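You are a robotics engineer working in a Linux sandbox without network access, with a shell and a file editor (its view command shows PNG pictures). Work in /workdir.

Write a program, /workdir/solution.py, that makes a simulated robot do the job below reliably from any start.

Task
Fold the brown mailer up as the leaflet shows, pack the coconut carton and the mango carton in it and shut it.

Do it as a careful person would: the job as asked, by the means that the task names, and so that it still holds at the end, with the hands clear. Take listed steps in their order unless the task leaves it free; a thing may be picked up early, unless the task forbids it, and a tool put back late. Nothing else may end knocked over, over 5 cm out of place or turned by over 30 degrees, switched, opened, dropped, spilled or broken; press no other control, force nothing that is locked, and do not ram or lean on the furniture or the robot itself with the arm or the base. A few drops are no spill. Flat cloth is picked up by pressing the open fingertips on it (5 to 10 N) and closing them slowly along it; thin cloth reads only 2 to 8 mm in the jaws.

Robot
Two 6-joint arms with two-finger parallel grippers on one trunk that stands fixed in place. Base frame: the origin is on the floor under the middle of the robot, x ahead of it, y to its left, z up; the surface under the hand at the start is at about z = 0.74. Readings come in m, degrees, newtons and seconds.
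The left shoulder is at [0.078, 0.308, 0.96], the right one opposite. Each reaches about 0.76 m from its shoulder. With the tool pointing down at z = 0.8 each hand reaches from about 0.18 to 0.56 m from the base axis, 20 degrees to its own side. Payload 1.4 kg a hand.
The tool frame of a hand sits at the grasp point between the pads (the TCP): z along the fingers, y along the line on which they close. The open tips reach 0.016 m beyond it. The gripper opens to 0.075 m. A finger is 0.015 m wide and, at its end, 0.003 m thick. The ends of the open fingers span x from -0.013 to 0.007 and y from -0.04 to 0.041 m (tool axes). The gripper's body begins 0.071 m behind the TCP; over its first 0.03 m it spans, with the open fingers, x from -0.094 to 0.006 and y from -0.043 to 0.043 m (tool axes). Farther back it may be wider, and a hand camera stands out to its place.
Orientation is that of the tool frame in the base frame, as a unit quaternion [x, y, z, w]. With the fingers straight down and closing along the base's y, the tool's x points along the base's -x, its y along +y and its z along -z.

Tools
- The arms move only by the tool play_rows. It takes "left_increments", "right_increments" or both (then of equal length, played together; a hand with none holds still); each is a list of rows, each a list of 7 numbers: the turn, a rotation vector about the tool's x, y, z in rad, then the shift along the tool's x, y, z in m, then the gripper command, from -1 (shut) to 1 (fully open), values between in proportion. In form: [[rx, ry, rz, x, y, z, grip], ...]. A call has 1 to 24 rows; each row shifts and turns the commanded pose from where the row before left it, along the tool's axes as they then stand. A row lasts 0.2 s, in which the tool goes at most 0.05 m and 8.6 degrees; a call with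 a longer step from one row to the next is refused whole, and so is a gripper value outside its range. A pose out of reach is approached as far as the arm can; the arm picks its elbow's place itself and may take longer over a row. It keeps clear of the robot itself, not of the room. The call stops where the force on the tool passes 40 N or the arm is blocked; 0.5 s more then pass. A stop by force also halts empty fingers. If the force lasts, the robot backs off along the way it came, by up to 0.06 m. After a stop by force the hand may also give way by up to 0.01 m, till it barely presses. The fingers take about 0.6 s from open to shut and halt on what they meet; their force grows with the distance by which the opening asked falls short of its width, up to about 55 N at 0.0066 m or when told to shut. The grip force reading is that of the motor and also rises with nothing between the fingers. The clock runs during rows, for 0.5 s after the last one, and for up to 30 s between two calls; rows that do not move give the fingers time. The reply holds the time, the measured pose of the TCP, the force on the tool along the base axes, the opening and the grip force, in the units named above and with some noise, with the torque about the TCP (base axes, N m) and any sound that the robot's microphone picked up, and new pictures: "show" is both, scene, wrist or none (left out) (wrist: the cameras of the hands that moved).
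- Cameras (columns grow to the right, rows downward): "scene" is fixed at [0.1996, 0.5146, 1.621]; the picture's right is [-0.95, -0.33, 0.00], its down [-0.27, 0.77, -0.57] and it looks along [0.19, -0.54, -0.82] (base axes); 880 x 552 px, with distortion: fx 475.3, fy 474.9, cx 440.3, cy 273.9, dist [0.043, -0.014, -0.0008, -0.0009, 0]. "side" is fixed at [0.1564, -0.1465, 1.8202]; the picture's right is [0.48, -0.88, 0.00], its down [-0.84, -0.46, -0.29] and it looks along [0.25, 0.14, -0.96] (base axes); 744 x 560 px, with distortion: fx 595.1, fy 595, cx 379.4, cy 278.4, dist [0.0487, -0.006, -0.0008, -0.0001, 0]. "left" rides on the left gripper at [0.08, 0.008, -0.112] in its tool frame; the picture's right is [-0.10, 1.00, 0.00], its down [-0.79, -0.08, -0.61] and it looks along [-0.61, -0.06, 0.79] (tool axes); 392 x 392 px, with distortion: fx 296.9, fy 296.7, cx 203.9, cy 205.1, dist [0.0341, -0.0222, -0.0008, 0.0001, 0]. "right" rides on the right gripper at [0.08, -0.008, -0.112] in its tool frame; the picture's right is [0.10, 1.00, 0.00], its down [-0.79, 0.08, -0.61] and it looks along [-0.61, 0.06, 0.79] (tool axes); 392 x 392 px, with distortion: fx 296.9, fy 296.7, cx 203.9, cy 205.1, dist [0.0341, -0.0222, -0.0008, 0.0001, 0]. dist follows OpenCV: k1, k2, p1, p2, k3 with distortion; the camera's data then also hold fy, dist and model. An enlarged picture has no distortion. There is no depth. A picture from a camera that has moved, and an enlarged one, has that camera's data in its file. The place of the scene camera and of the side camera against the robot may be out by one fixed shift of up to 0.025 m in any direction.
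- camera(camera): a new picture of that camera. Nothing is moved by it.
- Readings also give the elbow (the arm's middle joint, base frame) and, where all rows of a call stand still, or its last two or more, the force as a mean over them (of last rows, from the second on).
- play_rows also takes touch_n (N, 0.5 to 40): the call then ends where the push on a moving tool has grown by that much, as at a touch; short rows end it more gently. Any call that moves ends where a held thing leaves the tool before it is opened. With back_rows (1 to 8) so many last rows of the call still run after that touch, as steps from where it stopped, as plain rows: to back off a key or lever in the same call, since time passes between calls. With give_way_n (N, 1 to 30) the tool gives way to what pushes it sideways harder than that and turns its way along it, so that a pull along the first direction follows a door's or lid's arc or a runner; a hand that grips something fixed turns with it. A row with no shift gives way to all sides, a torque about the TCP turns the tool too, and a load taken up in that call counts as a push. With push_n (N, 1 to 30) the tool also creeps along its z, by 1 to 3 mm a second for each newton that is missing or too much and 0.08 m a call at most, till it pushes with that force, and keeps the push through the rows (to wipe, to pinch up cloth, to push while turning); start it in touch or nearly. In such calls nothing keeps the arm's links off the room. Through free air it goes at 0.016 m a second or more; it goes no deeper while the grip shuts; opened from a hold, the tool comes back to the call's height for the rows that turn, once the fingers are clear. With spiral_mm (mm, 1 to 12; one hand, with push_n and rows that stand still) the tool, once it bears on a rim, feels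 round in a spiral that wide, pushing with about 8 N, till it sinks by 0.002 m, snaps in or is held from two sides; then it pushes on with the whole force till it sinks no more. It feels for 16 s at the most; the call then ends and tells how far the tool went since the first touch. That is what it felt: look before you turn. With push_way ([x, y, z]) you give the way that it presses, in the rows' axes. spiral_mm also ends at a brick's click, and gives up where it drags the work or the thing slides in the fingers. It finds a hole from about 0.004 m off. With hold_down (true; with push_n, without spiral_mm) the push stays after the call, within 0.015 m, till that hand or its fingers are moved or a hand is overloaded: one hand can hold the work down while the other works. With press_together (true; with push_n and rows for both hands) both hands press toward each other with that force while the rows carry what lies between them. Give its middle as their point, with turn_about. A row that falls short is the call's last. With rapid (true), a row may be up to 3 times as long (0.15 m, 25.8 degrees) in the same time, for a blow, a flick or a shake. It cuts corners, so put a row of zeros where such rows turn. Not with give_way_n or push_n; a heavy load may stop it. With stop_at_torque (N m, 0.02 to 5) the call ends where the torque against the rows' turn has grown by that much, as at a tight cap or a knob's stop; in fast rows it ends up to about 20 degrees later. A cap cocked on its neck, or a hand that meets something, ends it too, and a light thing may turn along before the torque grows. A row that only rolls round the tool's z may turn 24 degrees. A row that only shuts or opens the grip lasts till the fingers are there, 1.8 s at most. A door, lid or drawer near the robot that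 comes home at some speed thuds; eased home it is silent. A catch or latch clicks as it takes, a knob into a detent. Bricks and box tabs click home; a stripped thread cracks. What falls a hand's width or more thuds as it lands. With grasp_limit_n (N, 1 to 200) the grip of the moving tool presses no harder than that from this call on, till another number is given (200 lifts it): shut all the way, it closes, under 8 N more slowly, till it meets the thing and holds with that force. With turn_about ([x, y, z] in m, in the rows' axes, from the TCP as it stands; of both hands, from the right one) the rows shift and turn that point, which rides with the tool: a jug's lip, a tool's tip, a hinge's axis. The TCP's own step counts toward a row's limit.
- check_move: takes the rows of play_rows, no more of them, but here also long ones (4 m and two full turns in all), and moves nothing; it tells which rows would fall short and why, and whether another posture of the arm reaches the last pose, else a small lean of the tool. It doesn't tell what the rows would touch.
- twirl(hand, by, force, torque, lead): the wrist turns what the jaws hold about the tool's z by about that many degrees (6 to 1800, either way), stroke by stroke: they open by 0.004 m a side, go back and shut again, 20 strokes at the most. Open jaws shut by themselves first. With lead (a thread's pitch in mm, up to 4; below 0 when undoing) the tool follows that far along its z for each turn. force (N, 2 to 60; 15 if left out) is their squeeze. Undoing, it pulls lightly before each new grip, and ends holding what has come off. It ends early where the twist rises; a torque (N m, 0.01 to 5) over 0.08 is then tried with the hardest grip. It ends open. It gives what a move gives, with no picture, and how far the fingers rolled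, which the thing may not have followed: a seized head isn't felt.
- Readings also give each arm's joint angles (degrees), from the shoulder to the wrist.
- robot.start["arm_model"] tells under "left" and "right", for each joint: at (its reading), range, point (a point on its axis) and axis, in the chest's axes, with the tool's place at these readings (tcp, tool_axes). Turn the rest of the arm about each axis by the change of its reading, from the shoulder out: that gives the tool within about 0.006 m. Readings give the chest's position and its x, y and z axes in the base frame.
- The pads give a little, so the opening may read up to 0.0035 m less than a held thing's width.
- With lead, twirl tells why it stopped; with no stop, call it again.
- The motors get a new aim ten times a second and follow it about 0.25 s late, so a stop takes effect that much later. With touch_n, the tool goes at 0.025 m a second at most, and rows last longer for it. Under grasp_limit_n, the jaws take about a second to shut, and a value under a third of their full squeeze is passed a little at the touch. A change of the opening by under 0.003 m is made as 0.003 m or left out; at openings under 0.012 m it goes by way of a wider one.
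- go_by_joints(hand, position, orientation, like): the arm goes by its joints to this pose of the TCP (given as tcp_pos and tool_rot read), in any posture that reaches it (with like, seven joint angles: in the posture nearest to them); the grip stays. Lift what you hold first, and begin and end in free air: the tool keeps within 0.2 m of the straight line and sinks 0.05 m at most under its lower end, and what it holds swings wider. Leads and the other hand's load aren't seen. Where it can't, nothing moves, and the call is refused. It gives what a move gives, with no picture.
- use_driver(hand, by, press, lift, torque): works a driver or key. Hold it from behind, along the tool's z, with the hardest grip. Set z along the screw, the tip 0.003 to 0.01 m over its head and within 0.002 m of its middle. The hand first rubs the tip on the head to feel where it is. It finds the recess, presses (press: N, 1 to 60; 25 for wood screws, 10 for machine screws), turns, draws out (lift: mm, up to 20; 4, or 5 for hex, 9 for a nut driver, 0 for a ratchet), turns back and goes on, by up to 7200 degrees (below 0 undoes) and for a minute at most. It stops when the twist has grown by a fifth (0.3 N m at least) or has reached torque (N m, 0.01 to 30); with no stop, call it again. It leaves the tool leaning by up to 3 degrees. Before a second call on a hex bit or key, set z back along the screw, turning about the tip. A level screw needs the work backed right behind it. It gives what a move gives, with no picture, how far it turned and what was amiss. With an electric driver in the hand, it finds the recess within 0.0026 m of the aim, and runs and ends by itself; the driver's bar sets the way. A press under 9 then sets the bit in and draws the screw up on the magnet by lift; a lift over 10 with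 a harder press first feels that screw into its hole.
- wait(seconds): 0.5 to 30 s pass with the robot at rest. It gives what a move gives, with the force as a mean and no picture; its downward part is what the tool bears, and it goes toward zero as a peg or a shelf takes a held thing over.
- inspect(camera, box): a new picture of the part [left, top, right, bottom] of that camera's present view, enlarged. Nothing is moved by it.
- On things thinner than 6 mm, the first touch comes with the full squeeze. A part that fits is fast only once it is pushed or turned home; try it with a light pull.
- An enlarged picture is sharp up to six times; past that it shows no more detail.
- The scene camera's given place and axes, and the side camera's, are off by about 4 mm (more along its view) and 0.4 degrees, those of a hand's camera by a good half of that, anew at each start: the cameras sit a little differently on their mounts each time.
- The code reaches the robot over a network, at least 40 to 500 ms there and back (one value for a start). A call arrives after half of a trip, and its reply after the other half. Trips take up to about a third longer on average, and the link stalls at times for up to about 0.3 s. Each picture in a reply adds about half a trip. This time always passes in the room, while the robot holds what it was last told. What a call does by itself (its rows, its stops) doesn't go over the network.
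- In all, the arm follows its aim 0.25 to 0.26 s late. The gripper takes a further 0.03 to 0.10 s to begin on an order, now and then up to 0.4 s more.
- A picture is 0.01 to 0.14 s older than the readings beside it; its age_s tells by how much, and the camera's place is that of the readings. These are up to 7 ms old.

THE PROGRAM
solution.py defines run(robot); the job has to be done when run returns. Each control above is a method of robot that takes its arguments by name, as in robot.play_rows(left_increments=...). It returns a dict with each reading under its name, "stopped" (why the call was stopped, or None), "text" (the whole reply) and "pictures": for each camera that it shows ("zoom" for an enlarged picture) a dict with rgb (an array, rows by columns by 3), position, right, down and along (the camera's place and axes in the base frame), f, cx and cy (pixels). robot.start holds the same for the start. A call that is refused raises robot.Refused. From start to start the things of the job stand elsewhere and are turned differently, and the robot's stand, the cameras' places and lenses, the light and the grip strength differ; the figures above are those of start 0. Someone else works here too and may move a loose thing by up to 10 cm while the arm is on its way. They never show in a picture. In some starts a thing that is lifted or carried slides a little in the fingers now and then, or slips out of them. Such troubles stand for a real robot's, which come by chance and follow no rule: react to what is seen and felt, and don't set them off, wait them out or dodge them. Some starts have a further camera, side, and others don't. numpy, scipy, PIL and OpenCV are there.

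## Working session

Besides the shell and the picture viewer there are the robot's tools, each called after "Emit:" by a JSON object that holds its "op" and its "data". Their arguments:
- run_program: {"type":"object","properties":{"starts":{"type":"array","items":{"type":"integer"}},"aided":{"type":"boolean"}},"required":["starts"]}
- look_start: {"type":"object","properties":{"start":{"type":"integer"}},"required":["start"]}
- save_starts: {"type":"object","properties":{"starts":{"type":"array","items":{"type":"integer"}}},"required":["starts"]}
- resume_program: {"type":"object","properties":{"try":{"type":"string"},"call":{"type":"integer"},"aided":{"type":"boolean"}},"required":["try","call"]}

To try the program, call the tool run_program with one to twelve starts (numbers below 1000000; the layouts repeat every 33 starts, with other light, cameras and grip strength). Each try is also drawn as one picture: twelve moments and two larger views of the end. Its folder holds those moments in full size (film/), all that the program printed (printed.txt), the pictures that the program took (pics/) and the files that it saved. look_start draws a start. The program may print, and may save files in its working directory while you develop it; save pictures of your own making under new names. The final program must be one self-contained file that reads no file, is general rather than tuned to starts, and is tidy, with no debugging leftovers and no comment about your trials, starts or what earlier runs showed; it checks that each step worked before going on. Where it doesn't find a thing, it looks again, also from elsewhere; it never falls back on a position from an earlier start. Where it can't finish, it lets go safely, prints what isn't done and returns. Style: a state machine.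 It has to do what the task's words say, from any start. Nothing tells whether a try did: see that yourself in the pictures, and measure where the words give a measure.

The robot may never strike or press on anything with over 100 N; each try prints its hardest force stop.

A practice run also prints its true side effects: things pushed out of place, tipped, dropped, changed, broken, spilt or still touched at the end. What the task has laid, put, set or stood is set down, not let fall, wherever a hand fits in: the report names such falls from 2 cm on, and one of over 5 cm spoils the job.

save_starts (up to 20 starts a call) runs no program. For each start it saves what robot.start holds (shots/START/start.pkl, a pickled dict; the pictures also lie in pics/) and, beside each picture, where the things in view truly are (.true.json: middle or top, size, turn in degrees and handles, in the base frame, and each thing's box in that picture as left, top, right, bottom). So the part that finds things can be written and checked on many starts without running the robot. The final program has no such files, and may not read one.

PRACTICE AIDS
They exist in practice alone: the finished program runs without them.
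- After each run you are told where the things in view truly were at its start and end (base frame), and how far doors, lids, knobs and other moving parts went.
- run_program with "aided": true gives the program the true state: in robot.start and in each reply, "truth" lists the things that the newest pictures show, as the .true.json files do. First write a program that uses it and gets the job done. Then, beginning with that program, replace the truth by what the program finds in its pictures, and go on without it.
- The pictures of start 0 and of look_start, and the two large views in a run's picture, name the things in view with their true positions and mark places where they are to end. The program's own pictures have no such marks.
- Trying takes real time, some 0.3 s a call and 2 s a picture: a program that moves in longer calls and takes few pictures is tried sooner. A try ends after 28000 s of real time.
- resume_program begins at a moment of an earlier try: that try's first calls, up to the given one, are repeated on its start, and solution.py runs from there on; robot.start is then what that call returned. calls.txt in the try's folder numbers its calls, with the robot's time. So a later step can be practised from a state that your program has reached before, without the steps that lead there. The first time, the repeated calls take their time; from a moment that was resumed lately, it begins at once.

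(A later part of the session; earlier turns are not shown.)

```bash
cd /workdir; cat dev/dry.py dev/geo.py dev/model.py dev/sheet.py dev/last.sh; ls /tmp/*.py; cat /tmp/e.py; ls runs | tail -5; ls runs/039*
```

```text
"""ideal robot: runs solution.py's experiment, reports hand-hand, table, slab clearance and joint room"""
import sys,os,numpy as np,pickle
sys.path.insert(0,'/workdir/dev'); import model as M
from scipy.spatial.transform import Rotation as Rot
os.makedirs('/tmp/dry',exist_ok=True); os.chdir('/tmp/dry'); open('log.txt','w')
G={'__name__':'sol'}; exec(open('/workdir/solution.py').read(),G); G['DRY']=True
SLAB={'slab':M.box((-0.1,0.165),(-0.44,0.44),(0.81,0.872)),'pole':M.cyl((0,0,0.86),(0,0,1.6),0.04)}
TRACE=[]; LABEL=['']
G['mark']=lambda n:(LABEL.__setitem__(0,n),print('--',n))
class Fake:
    class Refused(Exception): pass
    def __init__(s):
        s.start=pickle.load(open('/workdir/shots/32/start.pkl','rb')); s.start.pop('pictures'); s.n=0; s.t=0; s.load(s.start); s.frames=[]
    def load(s,r):
        s.P={h:[np.array(r[h+'_tcp_pos']),Rot.from_quat(r[h+'_tool_rot']).as_matrix(),r[h+'_finger_gap']*1000] for h in('left','right')}
    def reply(s,stop=None):
        r=dict(stopped=stop,text='',time_s=s.t,pictures={})
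        for h,(p,R,g) in s.P.items(): r.update({h+'_tcp_pos':p,h+'_tool_rot':Rot.from_matrix(R).as_quat(),h+'_finger_gap':g/1000,h+'_contact_force':np.zeros(3),h+'_grasp_force':0,h+'_torque':np.zeros(3)})
        return r
    def wait(s,seconds): s.t+=seconds; return s.reply()
    def play_rows(s,left_increments=None,right_increments=None,**kw):
        s.n+=1; worst={}; stop=None
        inc={h:v for h,v in(('left',left_increments),('right',right_increments)) if v}
        N=len(list(inc.values())[0]); s.t+=0.2*N+0.7
        for i in range(N):
            for h,v in inc.items():
                p,R,g=s.P[h]; r=v[i]; assert np.linalg.norm(r[:3])<0.15 and np.linalg.norm(r[3:6])<0.05,r
                s.P[h]=[p+R@r[3:6],R@Rot.from_rotvec(r[:3]).as_matrix(),(r[6]+1)*37.5]
            if 'touch_n' in kw and any(min(v[:,2].min() for v in M.arm_parts(h,*s.P[h]).values())<0.7415 for h in inc): stop='touch'; break
            if i%2 and i<N-1: continue
            A={h:M.arm_parts(h,*s.P[h]) for h in s.P}
            for h in inc: TRACE.append((LABEL[0],h,*s.P[h]))
            def note(k,val,w=''):
                if k not in worst or val<worst[k][0]: worst[k]=(round(val),w)
            for c in M.clearance(A['left'],A['right'],0.012)[:1]: note('HANDS',c[0],c[1:])
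            for h in inc:
                for c in M.clearance({k:v for k,v in A[h].items() if k!='upper'},SLAB,0.012)[:1]: note('SLAB',c[0],c[1:])
                q,room=M.ik(h,*s.P[h][:2])
                if room<4: note('ROOM',room,q.round())
                for k,v in A[h].items():
                    if k[-2:]!='_0' and v[:,2].min()<0.745: note('TABLE',(v[:,2].min()-0.74)*1000,k)
        s.frames.append({h:list(v) for h,v in s.P.items()})
        if worst: print('call',s.n,[h[0] for h in inc],worst)
        return s.reply(stop)
G['Hand'].peel=lambda s,c,l,a,p,o=32.,**k: s.arm.follow([s.pose(c.at(r,an,b),a,o,c.out) for r,an,b in((l+5,0,-45),(l+5,0,0),(l,0,0),(l,13,0))])
G['Arm'].exerting=lambda s,t,a,f:(t,a); G['Hand'].feel=lambda s,p,a,o=0.,f=None:(s.go(p,a,o,f),p[2])[1]
rb=Fake(); G['RESUME']=None; G['JOINT_FRICTION']=np.zeros(6); job=G['dev_job'](rb)
x=float(sys.argv[1]) if len(sys.argv)>1 else 378
job.box=G['Frame'](x,float(sys.argv[2]) if len(sys.argv)>2 else 0,-90)
G['experiment'](job); print('calls',rb.n,'time',round(rb.t)); pickle.dump(rb.frames,open('frames.pkl','wb'))
pickle.dump(TRACE,open('trace.pkl','wb'))
"""fast offline clearance in the mailer's frame (mm), right-hand convention"""
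import sys; sys.path.insert(0,'/workdir/dev')
import numpy as np, cv2, functools
import model as M
from scipy.spatial import ConvexHull
exec(open('/workdir/src/a_base.py').read())
np.set_printoptions(precision=1,suppress=True,linewidth=170)
def _pts(o,step=5):
    o=np.array(o,float); P=[a+(b-a)*t for a,b in zip(o,np.roll(o,-1,0)) for t in np.arange(0,1,3/np.linalg.norm(b-a))]
    g=np.mgrid[o[:,0].min():o[:,0].max():step+2,o[:,1].min():o[:,1].max():step+2].reshape(2,-1).T
    P+=[p for p in g if cv2.pointPolygonTest(o.astype(np.float32),tuple(p),False)>0]
    return np.c_[np.array(P),np.full(len(P),1.3)]
PP={n:_pts(v[3]) for n,v in M.PAN.items()}
def cloud(ang,names):
    F=M.card_frames(ang); return np.vstack([PP[n]@F[n][0].T+F[n][1] for n in names])
@functools.lru_cache(None)
def hand(gap):
    P={k:v*1000-[0,0,16] for k,v in M.hand_parts(gap,'right').items()}
    P['j5']=M.cyl((-44,0,-182),(-44,0,-225),34)
    E=[np.unique(ConvexHull(v).equations.round(4),axis=0) for v in P.values()]; n=max(map(len,E))
    return list(P),np.array([np.vstack([e]+[e[:1]]*(n-len(e))) for e in E]),list(P.values())
def clear(tip,axes,gap,C,skip=0,who=False):
    names,E,_=hand(gap); Q=(C-tip)@axes
    if skip: Q=Q[Q[:,2]<-skip]
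    Q=Q[(Q[:,2]<30)&(np.abs(Q[:,1])<80+gap/2)&(np.abs(Q[:,0])<135)]
    if not len(Q): return (30,'') if who else 30
    d=(E[...,:3]@Q.T+E[...,3:]).max(1).min(1)-1.3
    return (min(d.min(),30),names[d.argmin()]) if who else min(d.min(),30)
def low(tip,axes,gap):
    n,_,V=hand(gap); return min((v@axes[2]).min() for k,v in zip(n,V) if k[-2:]!='_0')+tip[2]
def hcloud(tip,axes,gap):
    return _hc(gap)@axes.T+tip
@functools.lru_cache(None)
def _hc(gap):
    P=[]
    for v in hand(gap)[2]:
        for s in ConvexHull(v).simplices:
            a,b,c=v[s]; n=int(max(np.linalg.norm(a-b),np.linalg.norm(a-c),np.linalg.norm(b-c))/9)+1
            P+=[a+(b-a)*i/n+(c-a)*j/n for i in range(n+1) for j in range(n+1-i)]
    P=np.array(P); return P[np.unique((P/5).round(),axis=0,return_index=True)[1]]
def room(tip,axes,x,side=1,y=0,yaw=-90):
    B=Frame(x,y,yaw); return posture(side,B.world(tip),B.axes@axes)[1]
def show(ang,hands,x=400,views=((200,30),(180,0),(90,0)),fn='/tmp/a.png',half=.2,yaw=-90):
    B=Frame(x,0,yaw); H={}
    for h,(tip,axes,gap) in hands.items():
        R=B.axes@axes; H[h]=((B.world(tip)+TABLE-16*R[:,2])/1000,R,gap)
    im=M.view(M.Frame([x/1000,0],yaw),ang,H,views,half=half)
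    if fn: cv2.imwrite(fn,im)
    return im
def mirror(u,v,z,cam,lean=0,to=0): return np.array([-u,v,z],float),attitude(180-cam,lean,180-to)
from scipy.spatial import cKDTree
def _tube(p,q,r):
    d=unit(q-p); a=unit(np.cross(d,[.3,.5,.81])); b=np.cross(d,a); t=np.arange(16)*np.pi/8
    ring=r*(np.outer(np.cos(t),a)+np.outer(np.sin(t),b)); s=np.linspace(0,1,int(np.linalg.norm(q-p)/14)+2)
    return np.vstack([((p+s[:,None]*(q-p))[:,None]+ring).reshape(-1,3),p+ring*.5,q+ring*.5])
def acloud(side,tip,axes,gap,x=365,y=0):
    """whole arm as points in the mailer's frame (unmirrored), and joint room"""
    B=Frame(x,y,-90); J,rm=posture(side,B.world(tip),B.axes@axes)
    E,K,W=J[2][0],J[3][0],J[4][0]; l=J[3][1]; a5=J[4][1]
    P=np.vstack([_tube(E,K,36),_tube(K-36*l,K+36*l,36),_tube(W+30*a5,W+100*a5,32),_tube(K,W+60*a5,30)])
    return np.vstack([B.local(P),hcloud(tip,axes,round(gap))]),rm
def find_holder(work,cards,us,vs,cams,leans=((0,0),),gap=0,x=365,top=8,z=2.6):
    """work: right-hand poses (tip,axes,gap); cards: point clouds. Holder is the left hand (own-side u)."""
    T=cKDTree(np.vstack([acloud(1,*w,x)[0] for w in work])); C=np.vstack(cards); res=[]
    for u in us:
      for v in vs:
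        for cam in cams:
          for lean,to in leans:
            tip,A=mirror(u,v,z,cam,lean,to); P,rm=acloud(-1,tip,A,gap,x)
            if rm<0: continue
            c=clear(tip,A,gap,C[C[:,2]>6]); 
            if c<0: continue
            d=T.query(P,distance_upper_bound=40)[0].min()
            res.append((round(min(d,40)),round(c),round(rm),u,v,cam,lean,to))
    res.sort(key=lambda r:-min(r[0]-6,r[1],r[2]*1.5,14)+0.03*r[6]+0.02*r[3])
    for r in res[:top]: print('hands %d card %d room %d | u %d v %d cam %d lean %d to %d'%r)
exec(open('/workdir/src/c_fold.py').read().replace('CARD / 2','1.3'))
def fpose(point,axes,gap,finger):
    y=axes[:,1]; return np.array(point)-y*np.sign(y@finger)*gap/2,axes,gap

def traced(labels,hand='right',x=378,zmax=75):
    import pickle
    B=Frame(x,0,-90); out=[]
    for l,h,p,R,g in pickle.load(open('/tmp/dry/trace.pkl','rb')):
        if l in labels and h==hand:
            t=B.local(p*1000-TABLE+16*R[:,2]); A=B.axes.T@R
            if h=='left': t=t*[-1,1,1]; A=np.diag([-1,1,1])@A@np.diag([1,-1,1])
            if t[2]<zmax: out.append((t,A,g))
    return out
"""offline geometry: hand, arm, card; viewer"""
import numpy as np, cv2
from scipy.spatial import ConvexHull, cKDTree
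from scipy.spatial.transform import Rotation as Rot
exec(open('/workdir/dev/lib0.py').read())
def box(x,y,z): return np.array([[a,b,c] for a in x for b in y for c in z],float)
def cyl(p,q,r,n=10):
    p,q=np.array(p,float),np.array(q,float); d=unit(q-p); a=unit(np.cross(d,[.3,.5,.81])); b=np.cross(d,a)
    ring=[r*(a*np.cos(t)+b*np.sin(t)) for t in np.arange(n)*2*np.pi/n]
    return np.array([c+k for c in(p,q) for k in ring])
FING=[(0,-5,3),(8,-13,4),(30,-36,8),(42,-50,14),(60,-76,22),(68,-94,25),(78,-94,25)]
def hand_parts(gap,h='left'):
    P={}
    for sg in(1,-1):
        for i,(a,b) in enumerate(zip(FING,FING[1:])):
            P['f%+d_%d'%(sg,i)]=np.array([[x,sg*(gap/2+y),16-s] for s,lo,th in(a,b) for x in(lo,6.5) for y in(0,th)],float)
    P['body']=box((-94,6),(-46,46),(-101,-62))
    P['motor']=cyl((-44,0,-101),(-44,0,-200),31)
    P['plug']=box((-98,-70),(-15,15),(-135,-105))
    P['cam']=box((76,104),np.array((-14,14))+8*SIDE[h],(-138,-108))
    P['stalk']=cyl((-15,0,-135),(85,8*SIDE[h],-125),6,6)
    return {k:v/1000 for k,v in P.items()}
def arm_parts(h,p,R,gap):
    P={k:p+v@R.T for k,v in hand_parts(gap,h).items()}
    q,room=ik(h,p,R); sg=SIDE[h]
    a=np.radians(-sg*q[0]); e=np.array([np.cos(a),np.sin(a),0]); l=np.array([-e[1],e[0],0]); Z=np.array([0,0,1.])
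    d=lambda ang: e*np.sin(np.radians(ang))+Z*np.cos(np.radians(ang))
    S=np.array([0.06,0.3*sg,0.96])+0.02*e; E=S+0.264*d(q[1]); J=E+0.2522*d(q[1]+q[2]-13.77)
    n=d(q[1]+q[2]+q[3]); W=J+0.074*n; a5=d(q[1]+q[2]+q[3]-90)
    P['upper']=cyl(S,E,0.038); P['fore']=cyl(E,J,0.036); P['j4']=cyl(J-l*0.036,J+l*0.036,0.036)
    P['j5']=cyl(W+a5*0.03,W+a5*0.10,0.032); P['j45']=cyl(J,W+a5*0.06,0.03)
    return P
T=2.6
def mir(pts): return [(-x,y) for x,y in pts]
# name: parent, hinge point, axis, outline (flat, mm)
def panels():
    D={'base':(None,None,None,[(-93,-56.5),(93,-56.5),(93,56.5),(-93,56.5)]),
    'front':('base',(0,-56.5),(-1,0),[(-91,-56.5),(-91,-120),(91,-120),(91,-56.5)]),
    'back':('base',(0,56.5),(1,0),[(-91,56.5),(91,56.5),(91,119.5),(-91,119.5)]),
    'lid':('back',(0,119.5),(1,0),[(-83,119.5),(83,119.5),(83,229),(-83,229)]),
    'tuck':('lid',(0,229),(1,0),[(-78,229),(78,229),(78,266),(72,280),(58,286),(-58,286),(-72,280),(-78,266)])}
    for n,sg in(('R',1),('L',-1)):
        f=(lambda p:p) if sg>0 else mir
        D['out'+n]=('base',(93*sg,0),(0,-sg),f([(93,-58),(156.5,-58),(156.5,58),(93,58)]))
        D['top'+n]=('out'+n,(156.5*sg,0),(0,-sg),f([(156.5,-54),(163,-54),(163,54),(156.5,54)]))
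        D['in'+n]=('top'+n,(163*sg,0),(0,-sg),f([(163,-54),(224.5,-51),(224.5,51),(163,54)]))
        D['fe'+n]=('front',(89.5*sg,0),(0,-sg),f([(89.5,-60),(89.5,-118),(118,-116),(142.5,-101),(142.5,-64),(139,-60)]))
        D['be'+n]=('back',(89.5*sg,0),(0,-sg),f([(89.5,60),(139,60),(142.5,64),(142.5,101),(118,116),(89.5,118)]))
        D['w'+n]=('lid',(82*sg,0),(0,-sg),f([(82,122),(96,125),(110,134),(124,149),(136.5,169),(136.5,204),(82,223)]))
    return D
PAN=panels()
def card_frames(ang):
    F={}
    for n,(par,hp,ax,_) in PAN.items():
        if par is None: F[n]=(np.eye(3),np.zeros(3)); continue
        Rp,tp=F[par]; c=np.array([*hp,T/2]); Q=Rot.from_rotvec(np.radians(ang.get(n,0))*np.array([*ax,0.])).as_matrix()
        F[n]=(Rp@Q,tp+Rp@(c-Q@c))
    return F
def card_parts(B,ang):
    F=card_frames(ang); out={}
    for n,(_,_,_,o) in PAN.items():
        R,t=F[n]; P=np.array([[x,y,z] for x,y in o for z in(0,T)])@R.T+t
        out[n]=B.c+P@B.R.T/1000
    return out
def sep(A,B,it=60):
    """distance between two convex point sets (0 if they overlap)"""
    w=A.mean(0)-B.mean(0); S=[]
    for _ in range(it):
        s=A[np.argmin(A@w)]-B[np.argmax(B@w)]
        nw=np.linalg.norm(w)
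        if S and nw*nw-w@s<1e-5*nw: return nw
        S.append(s); M=np.array(S)
        from scipy.optimize import nnls
        x,_=nnls(np.vstack([M.T,np.ones(len(M))]),np.array([0,0,0,1.])); x/=x.sum(); w=x@M
        S=[p for p,k in zip(S,x) if k>1e-9]
        if np.linalg.norm(w)<1e-5: return 0.
    return np.linalg.norm(w)
def clearance(P,Q,lim=0.03):
    res=[]
    cb=lambda A:(A.min(0),A.max(0))
    PB={k:cb(v) for k,v in P.items()};QB={k:cb(v) for k,v in Q.items()}
    for a,A in P.items():
        for b,Bq in Q.items():
            if np.linalg.norm(np.maximum(0,np.maximum(PB[a][0]-QB[b][1],QB[b][0]-PB[a][1])))>lim: continue
            d=sep(A,Bq)
            if d<lim: res.append((round(d*1000),a,b))
    return sorted(res)
def render(groups,centre,az,el,size=420,half=0.22):
    az,el=np.radians([az,el]); f=-np.array([np.cos(az)*np.cos(el),np.sin(az)*np.cos(el),np.sin(el)])
    r=unit(np.cross(f,[0,0,1])); d=np.cross(f,r); M=np.stack([r,d,f])
    im=np.full((size,size,3),235,np.uint8); zb=np.full((size,size),1e9); idb=np.full((size,size),-1); k=0
    for parts,col in groups:
        for name,P in parts.items():
            k+=1; Q=(P-centre)@M.T; Q[:,:2]=Q[:,:2]/half*size/2+size/2
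            H=ConvexHull(P,qhull_options='QJ')
            for tri,eq in zip(H.simplices,H.equations):
                nn=M@eq[:3]
                if nn[2]>-1e-3: continue
                t=Q[tri]; x0,y0=np.maximum(t[:,:2].min(0).astype(int),0); x1,y1=np.minimum(t[:,:2].max(0).astype(int)+2,size)
                if x1<=x0 or y1<=y0: continue
                m=np.zeros((y1-y0,x1-x0),np.uint8); cv2.fillConvexPoly(m,np.round((t[:,:2]-[x0,y0])*8).astype(np.int32),1,shift=3)
                yy,xx=np.mgrid[y0:y1,x0:x1]; sc=half*2/size
                z=np.clip(t[0,2]-((xx-t[0,0])*nn[0]+(yy-t[0,1])*nn[1])*sc/nn[2],t[:,2].min(),t[:,2].max())
                w=(m>0)&(z<zb[y0:y1,x0:x1]); zb[y0:y1,x0:x1][w]=z[w]; idb[y0:y1,x0:x1][w]=k if name[0]!='f' or name[1] not in '+-' else 1000+ord(name[1])
                im[y0:y1,x0:x1][w]=np.array(col)*(0.45+0.55*abs(nn@unit([.3,.6,.75])))
    e=(idb!=np.roll(idb,1,0))|(idb!=np.roll(idb,1,1)); im[e]=0
    return im
def view(B,ang,hands,views=((200,35),(180,0),(90,0)),size=380,half=0.2,cz=60):
    g=[(card_parts(B,ang),(90,170,230))]+[(arm_parts(h,*v),(230,150,120) if h=='left' else (130,220,130)) for h,v in hands.items()]
    return np.hstack([render(g,B(0,0,cz),a,e,size,half) for a,e in views])
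import sys,pickle,cv2,numpy as np,glob
run=sorted(glob.glob('/workdir/runs/*'))[-1] if sys.argv[1]=='-' else glob.glob('/workdir/runs/%s*'%sys.argv[1])[0]
o=pickle.load(open(run+'/out.pkl','rb'))
cols=int(sys.argv[2]); W=int(sys.argv[3]); keys=sys.argv[4:] or list(o)
H=int(W*0.72); ims=[]
for k in keys:
    im=o[k]['rgb']; sc=min(W/im.shape[1],H/im.shape[0]); im=cv2.resize(im,None,fx=sc,fy=sc,interpolation=cv2.INTER_AREA)
    im=(255*(im/255.)**0.75).astype(np.uint8)
    c=np.zeros((H,W,3),np.uint8); c[:im.shape[0],:im.shape[1]]=im[:H,:W]
    cv2.putText(c,k,(4,16),0,0.55,(255,255,0),2); ims.append(c)
while len(ims)%cols: ims.append(np.zeros((H,W,3),np.uint8))
cv2.imwrite('/tmp/a.png',np.vstack([np.hstack(ims[i:i+cols]) for i in range(0,len(ims),cols)])[:,:,::-1])
#!/bin/bash
d=$(ls -d /workdir/runs/* | tail -1); echo $d; cat $d/log.txt | tail -${1:-60} | cut -c1-200
/tmp/an.py
/tmp/e.py
/tmp/e2.py
/tmp/e_ears.py
/tmp/h.py
/tmp/k.py
/tmp/r.py
/tmp/s.py
/tmp/t.py
def experiment(job):
    Dev.quiet = False
    hand, holder = job.hands(1)
    if DRY: holder.press(55, 28, attitude(270, 10, 0))
    job.bend_side(1)
    relocate(job); mark('strip')
    hand, holder = job.hands(1)
    holder.rise(100); holder.go([150, -20, 130], attitude(270))
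    Dev.quiet = True
    hand.go([55, -24, 150], attitude(270, 14, 270))
    hand.press(55, -24, attitude(270, 14, 270))
    job.turn_front_ear(-1, 82); say(state_text(job.link.readings))
    job.turn_back_ear(-1); say(state_text(job.link.readings))
    relocate(job); snap('ears'); mark('ears')
    hand, holder = job.hands(1)
    holder.go([130, 80, 100], attitude(270))
    Dev.quiet = False
    job.raise_back_wall()
    snap('back'); mark('back')
    if DRY: job.roll_side(1)
035_start32
036_start32
037_start32
038_start32
039_start32
calls.txt
ck_back.pkl
ck_ears.pkl
ck_strip.pkl
data.pkl
film
film.png
full.txt
log.txt
out.pkl
pics
printed.txt
solution.py
```

```bash
cd /workdir; cut -c1-220 runs/039*/full.txt | tail -75; cat runs/039*/printed.txt | tail -20
```

```text
#239 539s r tip 214 -10 99 |e 1 -10 -3 |F -0 2 -0 |g 32 |O -2 -1 25  [381 -4 1 -91/0] feL=-10 feR=88 front=80
#240 540s r tip 213 -7 43 |e -2 -7 -1 |F 1 -0 1 |g 32 |O 1 -0 24  [381 -4 1 -91/0] feL=-10 feR=88 front=80
#241 542s r tip 215 -0 16 |e -1 -0 1 |F 0 -2 1 |g 32 |O -0 -0 23  [381 -4 1 -91/0] beR=87 feL=-10 feR=88 front=80
#242 544s r tip 215 1 4 |e -1 1 5 |F 0 0 12 |g 32 |O -1 0 23  [381 -4 1 -91/0] beR=87 feL=-10 feR=88 front=80
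#243 550s r tip 200 0 29 |e 21 0 -3 |F 7 1 0 |g 33 |O 0 1 24  [381 -4 1 -91/0] beR=87 feL=-10 feR=88 front=80 inR=12 topR=12
#244 551s r tip 200 0 29 |e 21 0 -3 |F 6 1 0 |g 33 |O 0 -0 24  [381 -4 1 -91/0] beR=87 feL=-10 feR=88 front=80 inR=12 topR=12
#245 553s r tip 224 1 18 |e 1 1 -0 |F 1 -0 1 |g 32 |O -2 0 24  [381 -4 1 -91/0] feL=-10 feR=88 front=80
#246 555s r tip 223 1 25 |e -4 1 -2 |F -1 -2 -0 |g 32 |O -1 0 24  [381 -4 1 -91/0] feL=-10 feR=88 front=80
#247 557s r tip 225 1 26 |e -1 1 0 |F -2 -2 2 |g 32 |O -1 -1 23  [381 -4 1 -91/0] feL=-10 feR=88 front=80
#248 558s r tip 225 -1 28 |e -1 -1 2 |F 1 1 -1 |g 32 |O -0 -1 24  [381 -4 1 -91/0] feL=-10 feR=88 front=80
#249 559s r tip 226 0 26 |e -0 0 0 |F 1 1 -1 |g 32 |O -1 -1 24  [381 -4 1 -91/0] feL=-10 feR=88 front=80
#250 561s r tip 227 1 16 |e 0 1 5 |F -1 -2 3 |g 32 |O 0 -0 25  [381 -4 1 -91/0] feL=-10 feR=88 front=80
#251 565s r tip 193 0 57 |e 4 0 -1 |F 0 -1 -0 |g 32 |O -0 -0 24  [380 1 1 -92/0] beR=87 feL=-10 feR=88 front=80
#252 568s r tip 160 2 97 |e 8 2 -3 |F 1 0 -1 |g 32 |O -1 0 24  [380 1 1 -92/0] beR=87 feL=-10 feR=88 front=80
#253 570s r tip 107 4 119 |e 10 4 3 |F 0 -2 0 |g 32 |O -1 0 24  [380 1 1 -92/0] beR=87 feL=-10 feR=88 front=80
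#254 572s r tip 68 6 117 |e 13 6 3 |F 1 -3 -0 |g 32 |O -1 -1 24  [380 1 1 -92/0] beR=87 feL=-10 feR=88 front=80
#256 582s r tip 166 1 94 |e 8 1 -1 |F -0 -1 2 |g 32 |O -2 0 24  [380 1 1 -92/0] beR=87 feL=-10 feR=88 front=80
#257 583s r tip 165 5 134 |e 7 5 -2 |F -0 0 -1 |g 32 |O -2 0 24  [380 1 1 -92/0] feL=-10 feR=88 front=80
#259 586s l tip -63 38 99 |e 1 4 -1 |F 0 -1 -2 |g 0  [381 1 2 -92/0] beR=87 feL=-10 feR=88 front=80
#260 588s l tip -150 -20 133 |e -0 -0 3 |F 1 3 0 |g 0  [381 1 2 -92/0] beR=87 feL=-10 feR=88 front=80
#261 590s r tip 61 -12 156 |e 6 12 7 |F 2 -2 -1 |g 0  [381 1 2 -92/0] beR=87 feL=-10 feR=88 front=80
#262 591s r tip 67 -13 102 |e 12 11 7 |F -1 0 0 |g 0  [381 1 2 -92/0] beR=87 feL=-10 feR=88 front=80
#263 593s r tip 58 -23 15 |e 3 0 2 |F -1 0 2 |g 0  [381 1 2 -92/0] beR=87 feL=-10 feR=88 front=80
#264 594s r tip 56 -24 14 |e 1 0 -0 |F 1 -1 0 |g 0  [381 1 2 -92/0] beR=87 feL=-10 feR=88 front=80
#265 596s r tip 56 -25 3 |e 1 -1 5 |F 1 -1 13 |g 0  [381 1 1 -92/0] beR=87 feL=-10 feR=88 front=80
#266 598s r tip 56 -26 2 |e -6 5 6 |F 2 1 16 |g 0  [381 1 1 -92/0] beR=87 feL=-10 feR=88 front=80
#267 600s r tip 56 -27 1 |e -5 5 5 |F 2 0 25 |g 0  [381 1 1 -92/0] beR=87 feL=-10 feR=88 front=80
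#268 603s l tip -123 -83 81 |e 1 -1 2 |F 0 2 -0 |g 0 |O -0 1 24  [381 1 1 -92/0] beR=87 feL=-10 feR=88 front=80
#269 605s l tip -125 -77 7 |e -1 -1 -2 |F -0 -1 2 |g 0 |O 1 1 23  [381 1 1 -92/0] beR=87 feL=-4 feR=88 front=80
#270 606s l tip -124 -76 9 |e 0 1 0 |F -0 1 -1 |g 0 |O 1 1 24  [381 1 1 -92/0] beR=87 feL=-3 feR=88 front=80
#271 608s l tip -129 -40 12 |e -5 -1 -0 |F -1 -3 2 |g 0 |O 1 0 23  [381 1 1 -92/0] beR=87 feL=27 feR=88 front=86
#272 610s l tip -117 -22 12 |e -6 2 -0 |F -1 -3 1 |g 0 |O 1 1 24  [381 1 1 -92/0] beR=87 feL=60 feR=88 front=86
#273 612s l tip -101 -13 13 |e -3 6 1 |F -2 -2 1 |g 0 |O 2 -0 25  [381 1 1 -92/0] beR=87 feL=84 feR=88 front=85
#274 613s l tip -86 -13 12 |e -4 7 1 |F -1 -1 1 |g 0 |O 0 0 24  [381 1 1 -92/0] beR=87 feL=104 feR=88 front=84
#275 614s l tip -70 -19 10 |e -2 7 0 |F -2 -1 2 |g 0 |O 1 1 24  [381 1 1 -92/0] beR=87 feL=128 feR=88 front=84
#276 616s l tip -59 -31 7 |e -2 7 -2 |F -1 -1 1 |g 0 |O 1 1 24  [381 1 1 -92/0] beR=87 feL=152 feR=88 front=84
#278 625s l tip -112 -25 9 |e -3 -2 0 |F -0 1 -1 |g 0 |O 1 0 24  [381 1 1 -92/0] beR=87 feL=91 feR=88 front=83
#279 626s l tip -108 -15 86 |e 1 8 2 |F 0 -0 -2 |g 0 |O 2 0 24  [381 1 1 -92/0] beR=87 feL=91 feR=88 front=83
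#280 629s l tip -132 94 103 |e 2 7 2 |F -0 -3 1 |g 32 |O 1 1 24  [381 1 1 -92/0] beR=87 feL=91 feR=88 front=83
#281 630s l tip -133 91 44 |e -0 5 1 |F 0 -0 1 |g 32 |O 2 0 23  [381 1 1 -92/0] beR=87 feL=91 feR=88 front=83
#282 632s l tip -134 86 14 |e -1 -0 -1 |F -0 -2 0 |g 32 |O 1 1 24  [381 1 1 -92/0] beR=87 feL=91 feR=88 front=83
#283 633s l tip -133 87 15 |e 0 1 0 |F 0 -1 1 |g 32 |O 2 0 24  [381 1 1 -92/0] beR=87 feL=91 feR=88 front=83
#284 635s l tip -132 86 5 |e 1 -0 6 |F -3 -2 10 |g 32 |O 2 1 23  [380 1 1 -92/0] beR=87 feL=91 feR=88 front=83
#285 641s l tip -115 88 29 |e -22 1 -4 |F -8 2 0 |g 32 |O 1 0 22  [381 1 1 -93/0] beL=26 beR=87 feL=91 feR=88 front=83
#286 643s l tip -115 88 29 |e -22 1 -4 |F -8 2 1 |g 32 |O 1 0 24  [381 0 1 -93/0] beL=26 beR=87 feL=91 feR=88 front=83
#287 645s l tip -142 86 20 |e -1 -1 0 |F -0 4 -2 |g 32 |O 2 1 24  [381 0 1 -93/0] beL=10 beR=87 feL=91 feR=88 front=83
#288 646s l tip -142 87 24 |e -4 1 2 |F 1 -2 2 |g 32 |O 0 1 23  [381 0 1 -93/0] beL=10 beR=87 feL=91 feR=88 front=83
#289 648s l tip -137 87 21 |e 1 1 0 |F 0 -3 1 |g 32 |O -0 1 24  [381 0 1 -93/0] beL=10 beR=87 feL=91 feR=88 front=83
#290 650s l tip -137 86 13 |e 1 -1 7 |F -6 -2 12 |g 32 |O 1 0 23  [381 0 1 -93/0] beL=10 beR=87 feL=91 feR=88 front=83
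#291 653s l tip -103 86 39 |e -1 -0 -2 |F -2 1 -1 |g 32 |O 0 0 23  [381 0 1 -93/0] beL=45 beR=87 feL=91 feR=88 front=83
#292 657s l tip -33 84 22 |e 2 -3 -5 |F -2 -3 2 |g 32 |O 1 1 23  [381 0 1 -93/0] beL=160 beR=87 feL=91 feR=88 front=83
#294 666s l tip -82 85 43 |e 1 -2 -5 |F -0 2 -0 |g 32 |O 1 0 24  [381 0 1 -93/0] beL=95 beR=87 feL=91 feR=88 front=83
#295 668s l tip -78 89 87 |e 5 2 -3 |F 1 1 -2 |g 32 |O 1 0 23  [381 0 1 -93/0] beL=95 beR=87 feL=91 feR=88 front=83
#298 671s l tip -122 79 97 |e 8 -1 -3 |F -1 -3 -0 |g 0 |O 0 1 24  [381 0 1 -93/0] beL=95 beR=87 feL=91 feR=88 front=83
#299 672s l tip -93 88 88 |e 3 -2 -4 |F -2 -4 -1 |g 34 |O 1 0 23  [381 1 1 -93/0] beL=95 beR=87 feL=91 feR=88 front=83
#300 674s l tip -94 91 43 |e 1 0 1 |F 1 -1 1 |g 34 |O 1 -0 24  [381 1 1 -93/0] beL=95 beR=87 feL=91 feR=88 front=83
#301 676s l tip -98 95 43 |e 1 4 2 |F -1 -3 0 |g 2 |O 2 1 23  [381 0 1 -93/0] beL=76 beR=87 feL=91 feR=88 front=83
#302 679s l tip -99 79 50 |e -1 19 0 |F -2 5 -1 |g 3 |O 2 0 25  [379 2 1 -91/0] back=12 beL=77 beR=87 feL=91 feR=88 front=83
#303 681s l tip -100 61 54 |e -1 25 7 |F -2 6 1 |g 4 |O 1 0 22  [377 3 1 -90/0] back=27 beL=78 beR=87 feL=91 feR=88 front=83
#304 683s l tip -99 48 55 |e 1 28 15 |F -5 3 9 |g 4 |O 1 1 24  [377 3 1 -90/0] back=40 beL=79 beR=87 feL=91 feR=88 front=83
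#305 685s l tip -97 40 52 |e 5 33 24 |F -5 -1 16 |g 5 |O 1 0 22  [377 3 1 -90/0] back=47 beL=82 beR=87 feL=91 feR=88 front=83
#306 687s r tip 61 -31 94 |e 0 1 4 |F 0 -0 -2 |g 0 |O -3 0 10  [361 6 1 -99/0] back=48 beL=84 beR=87 feL=90 feR=88 front=83
```

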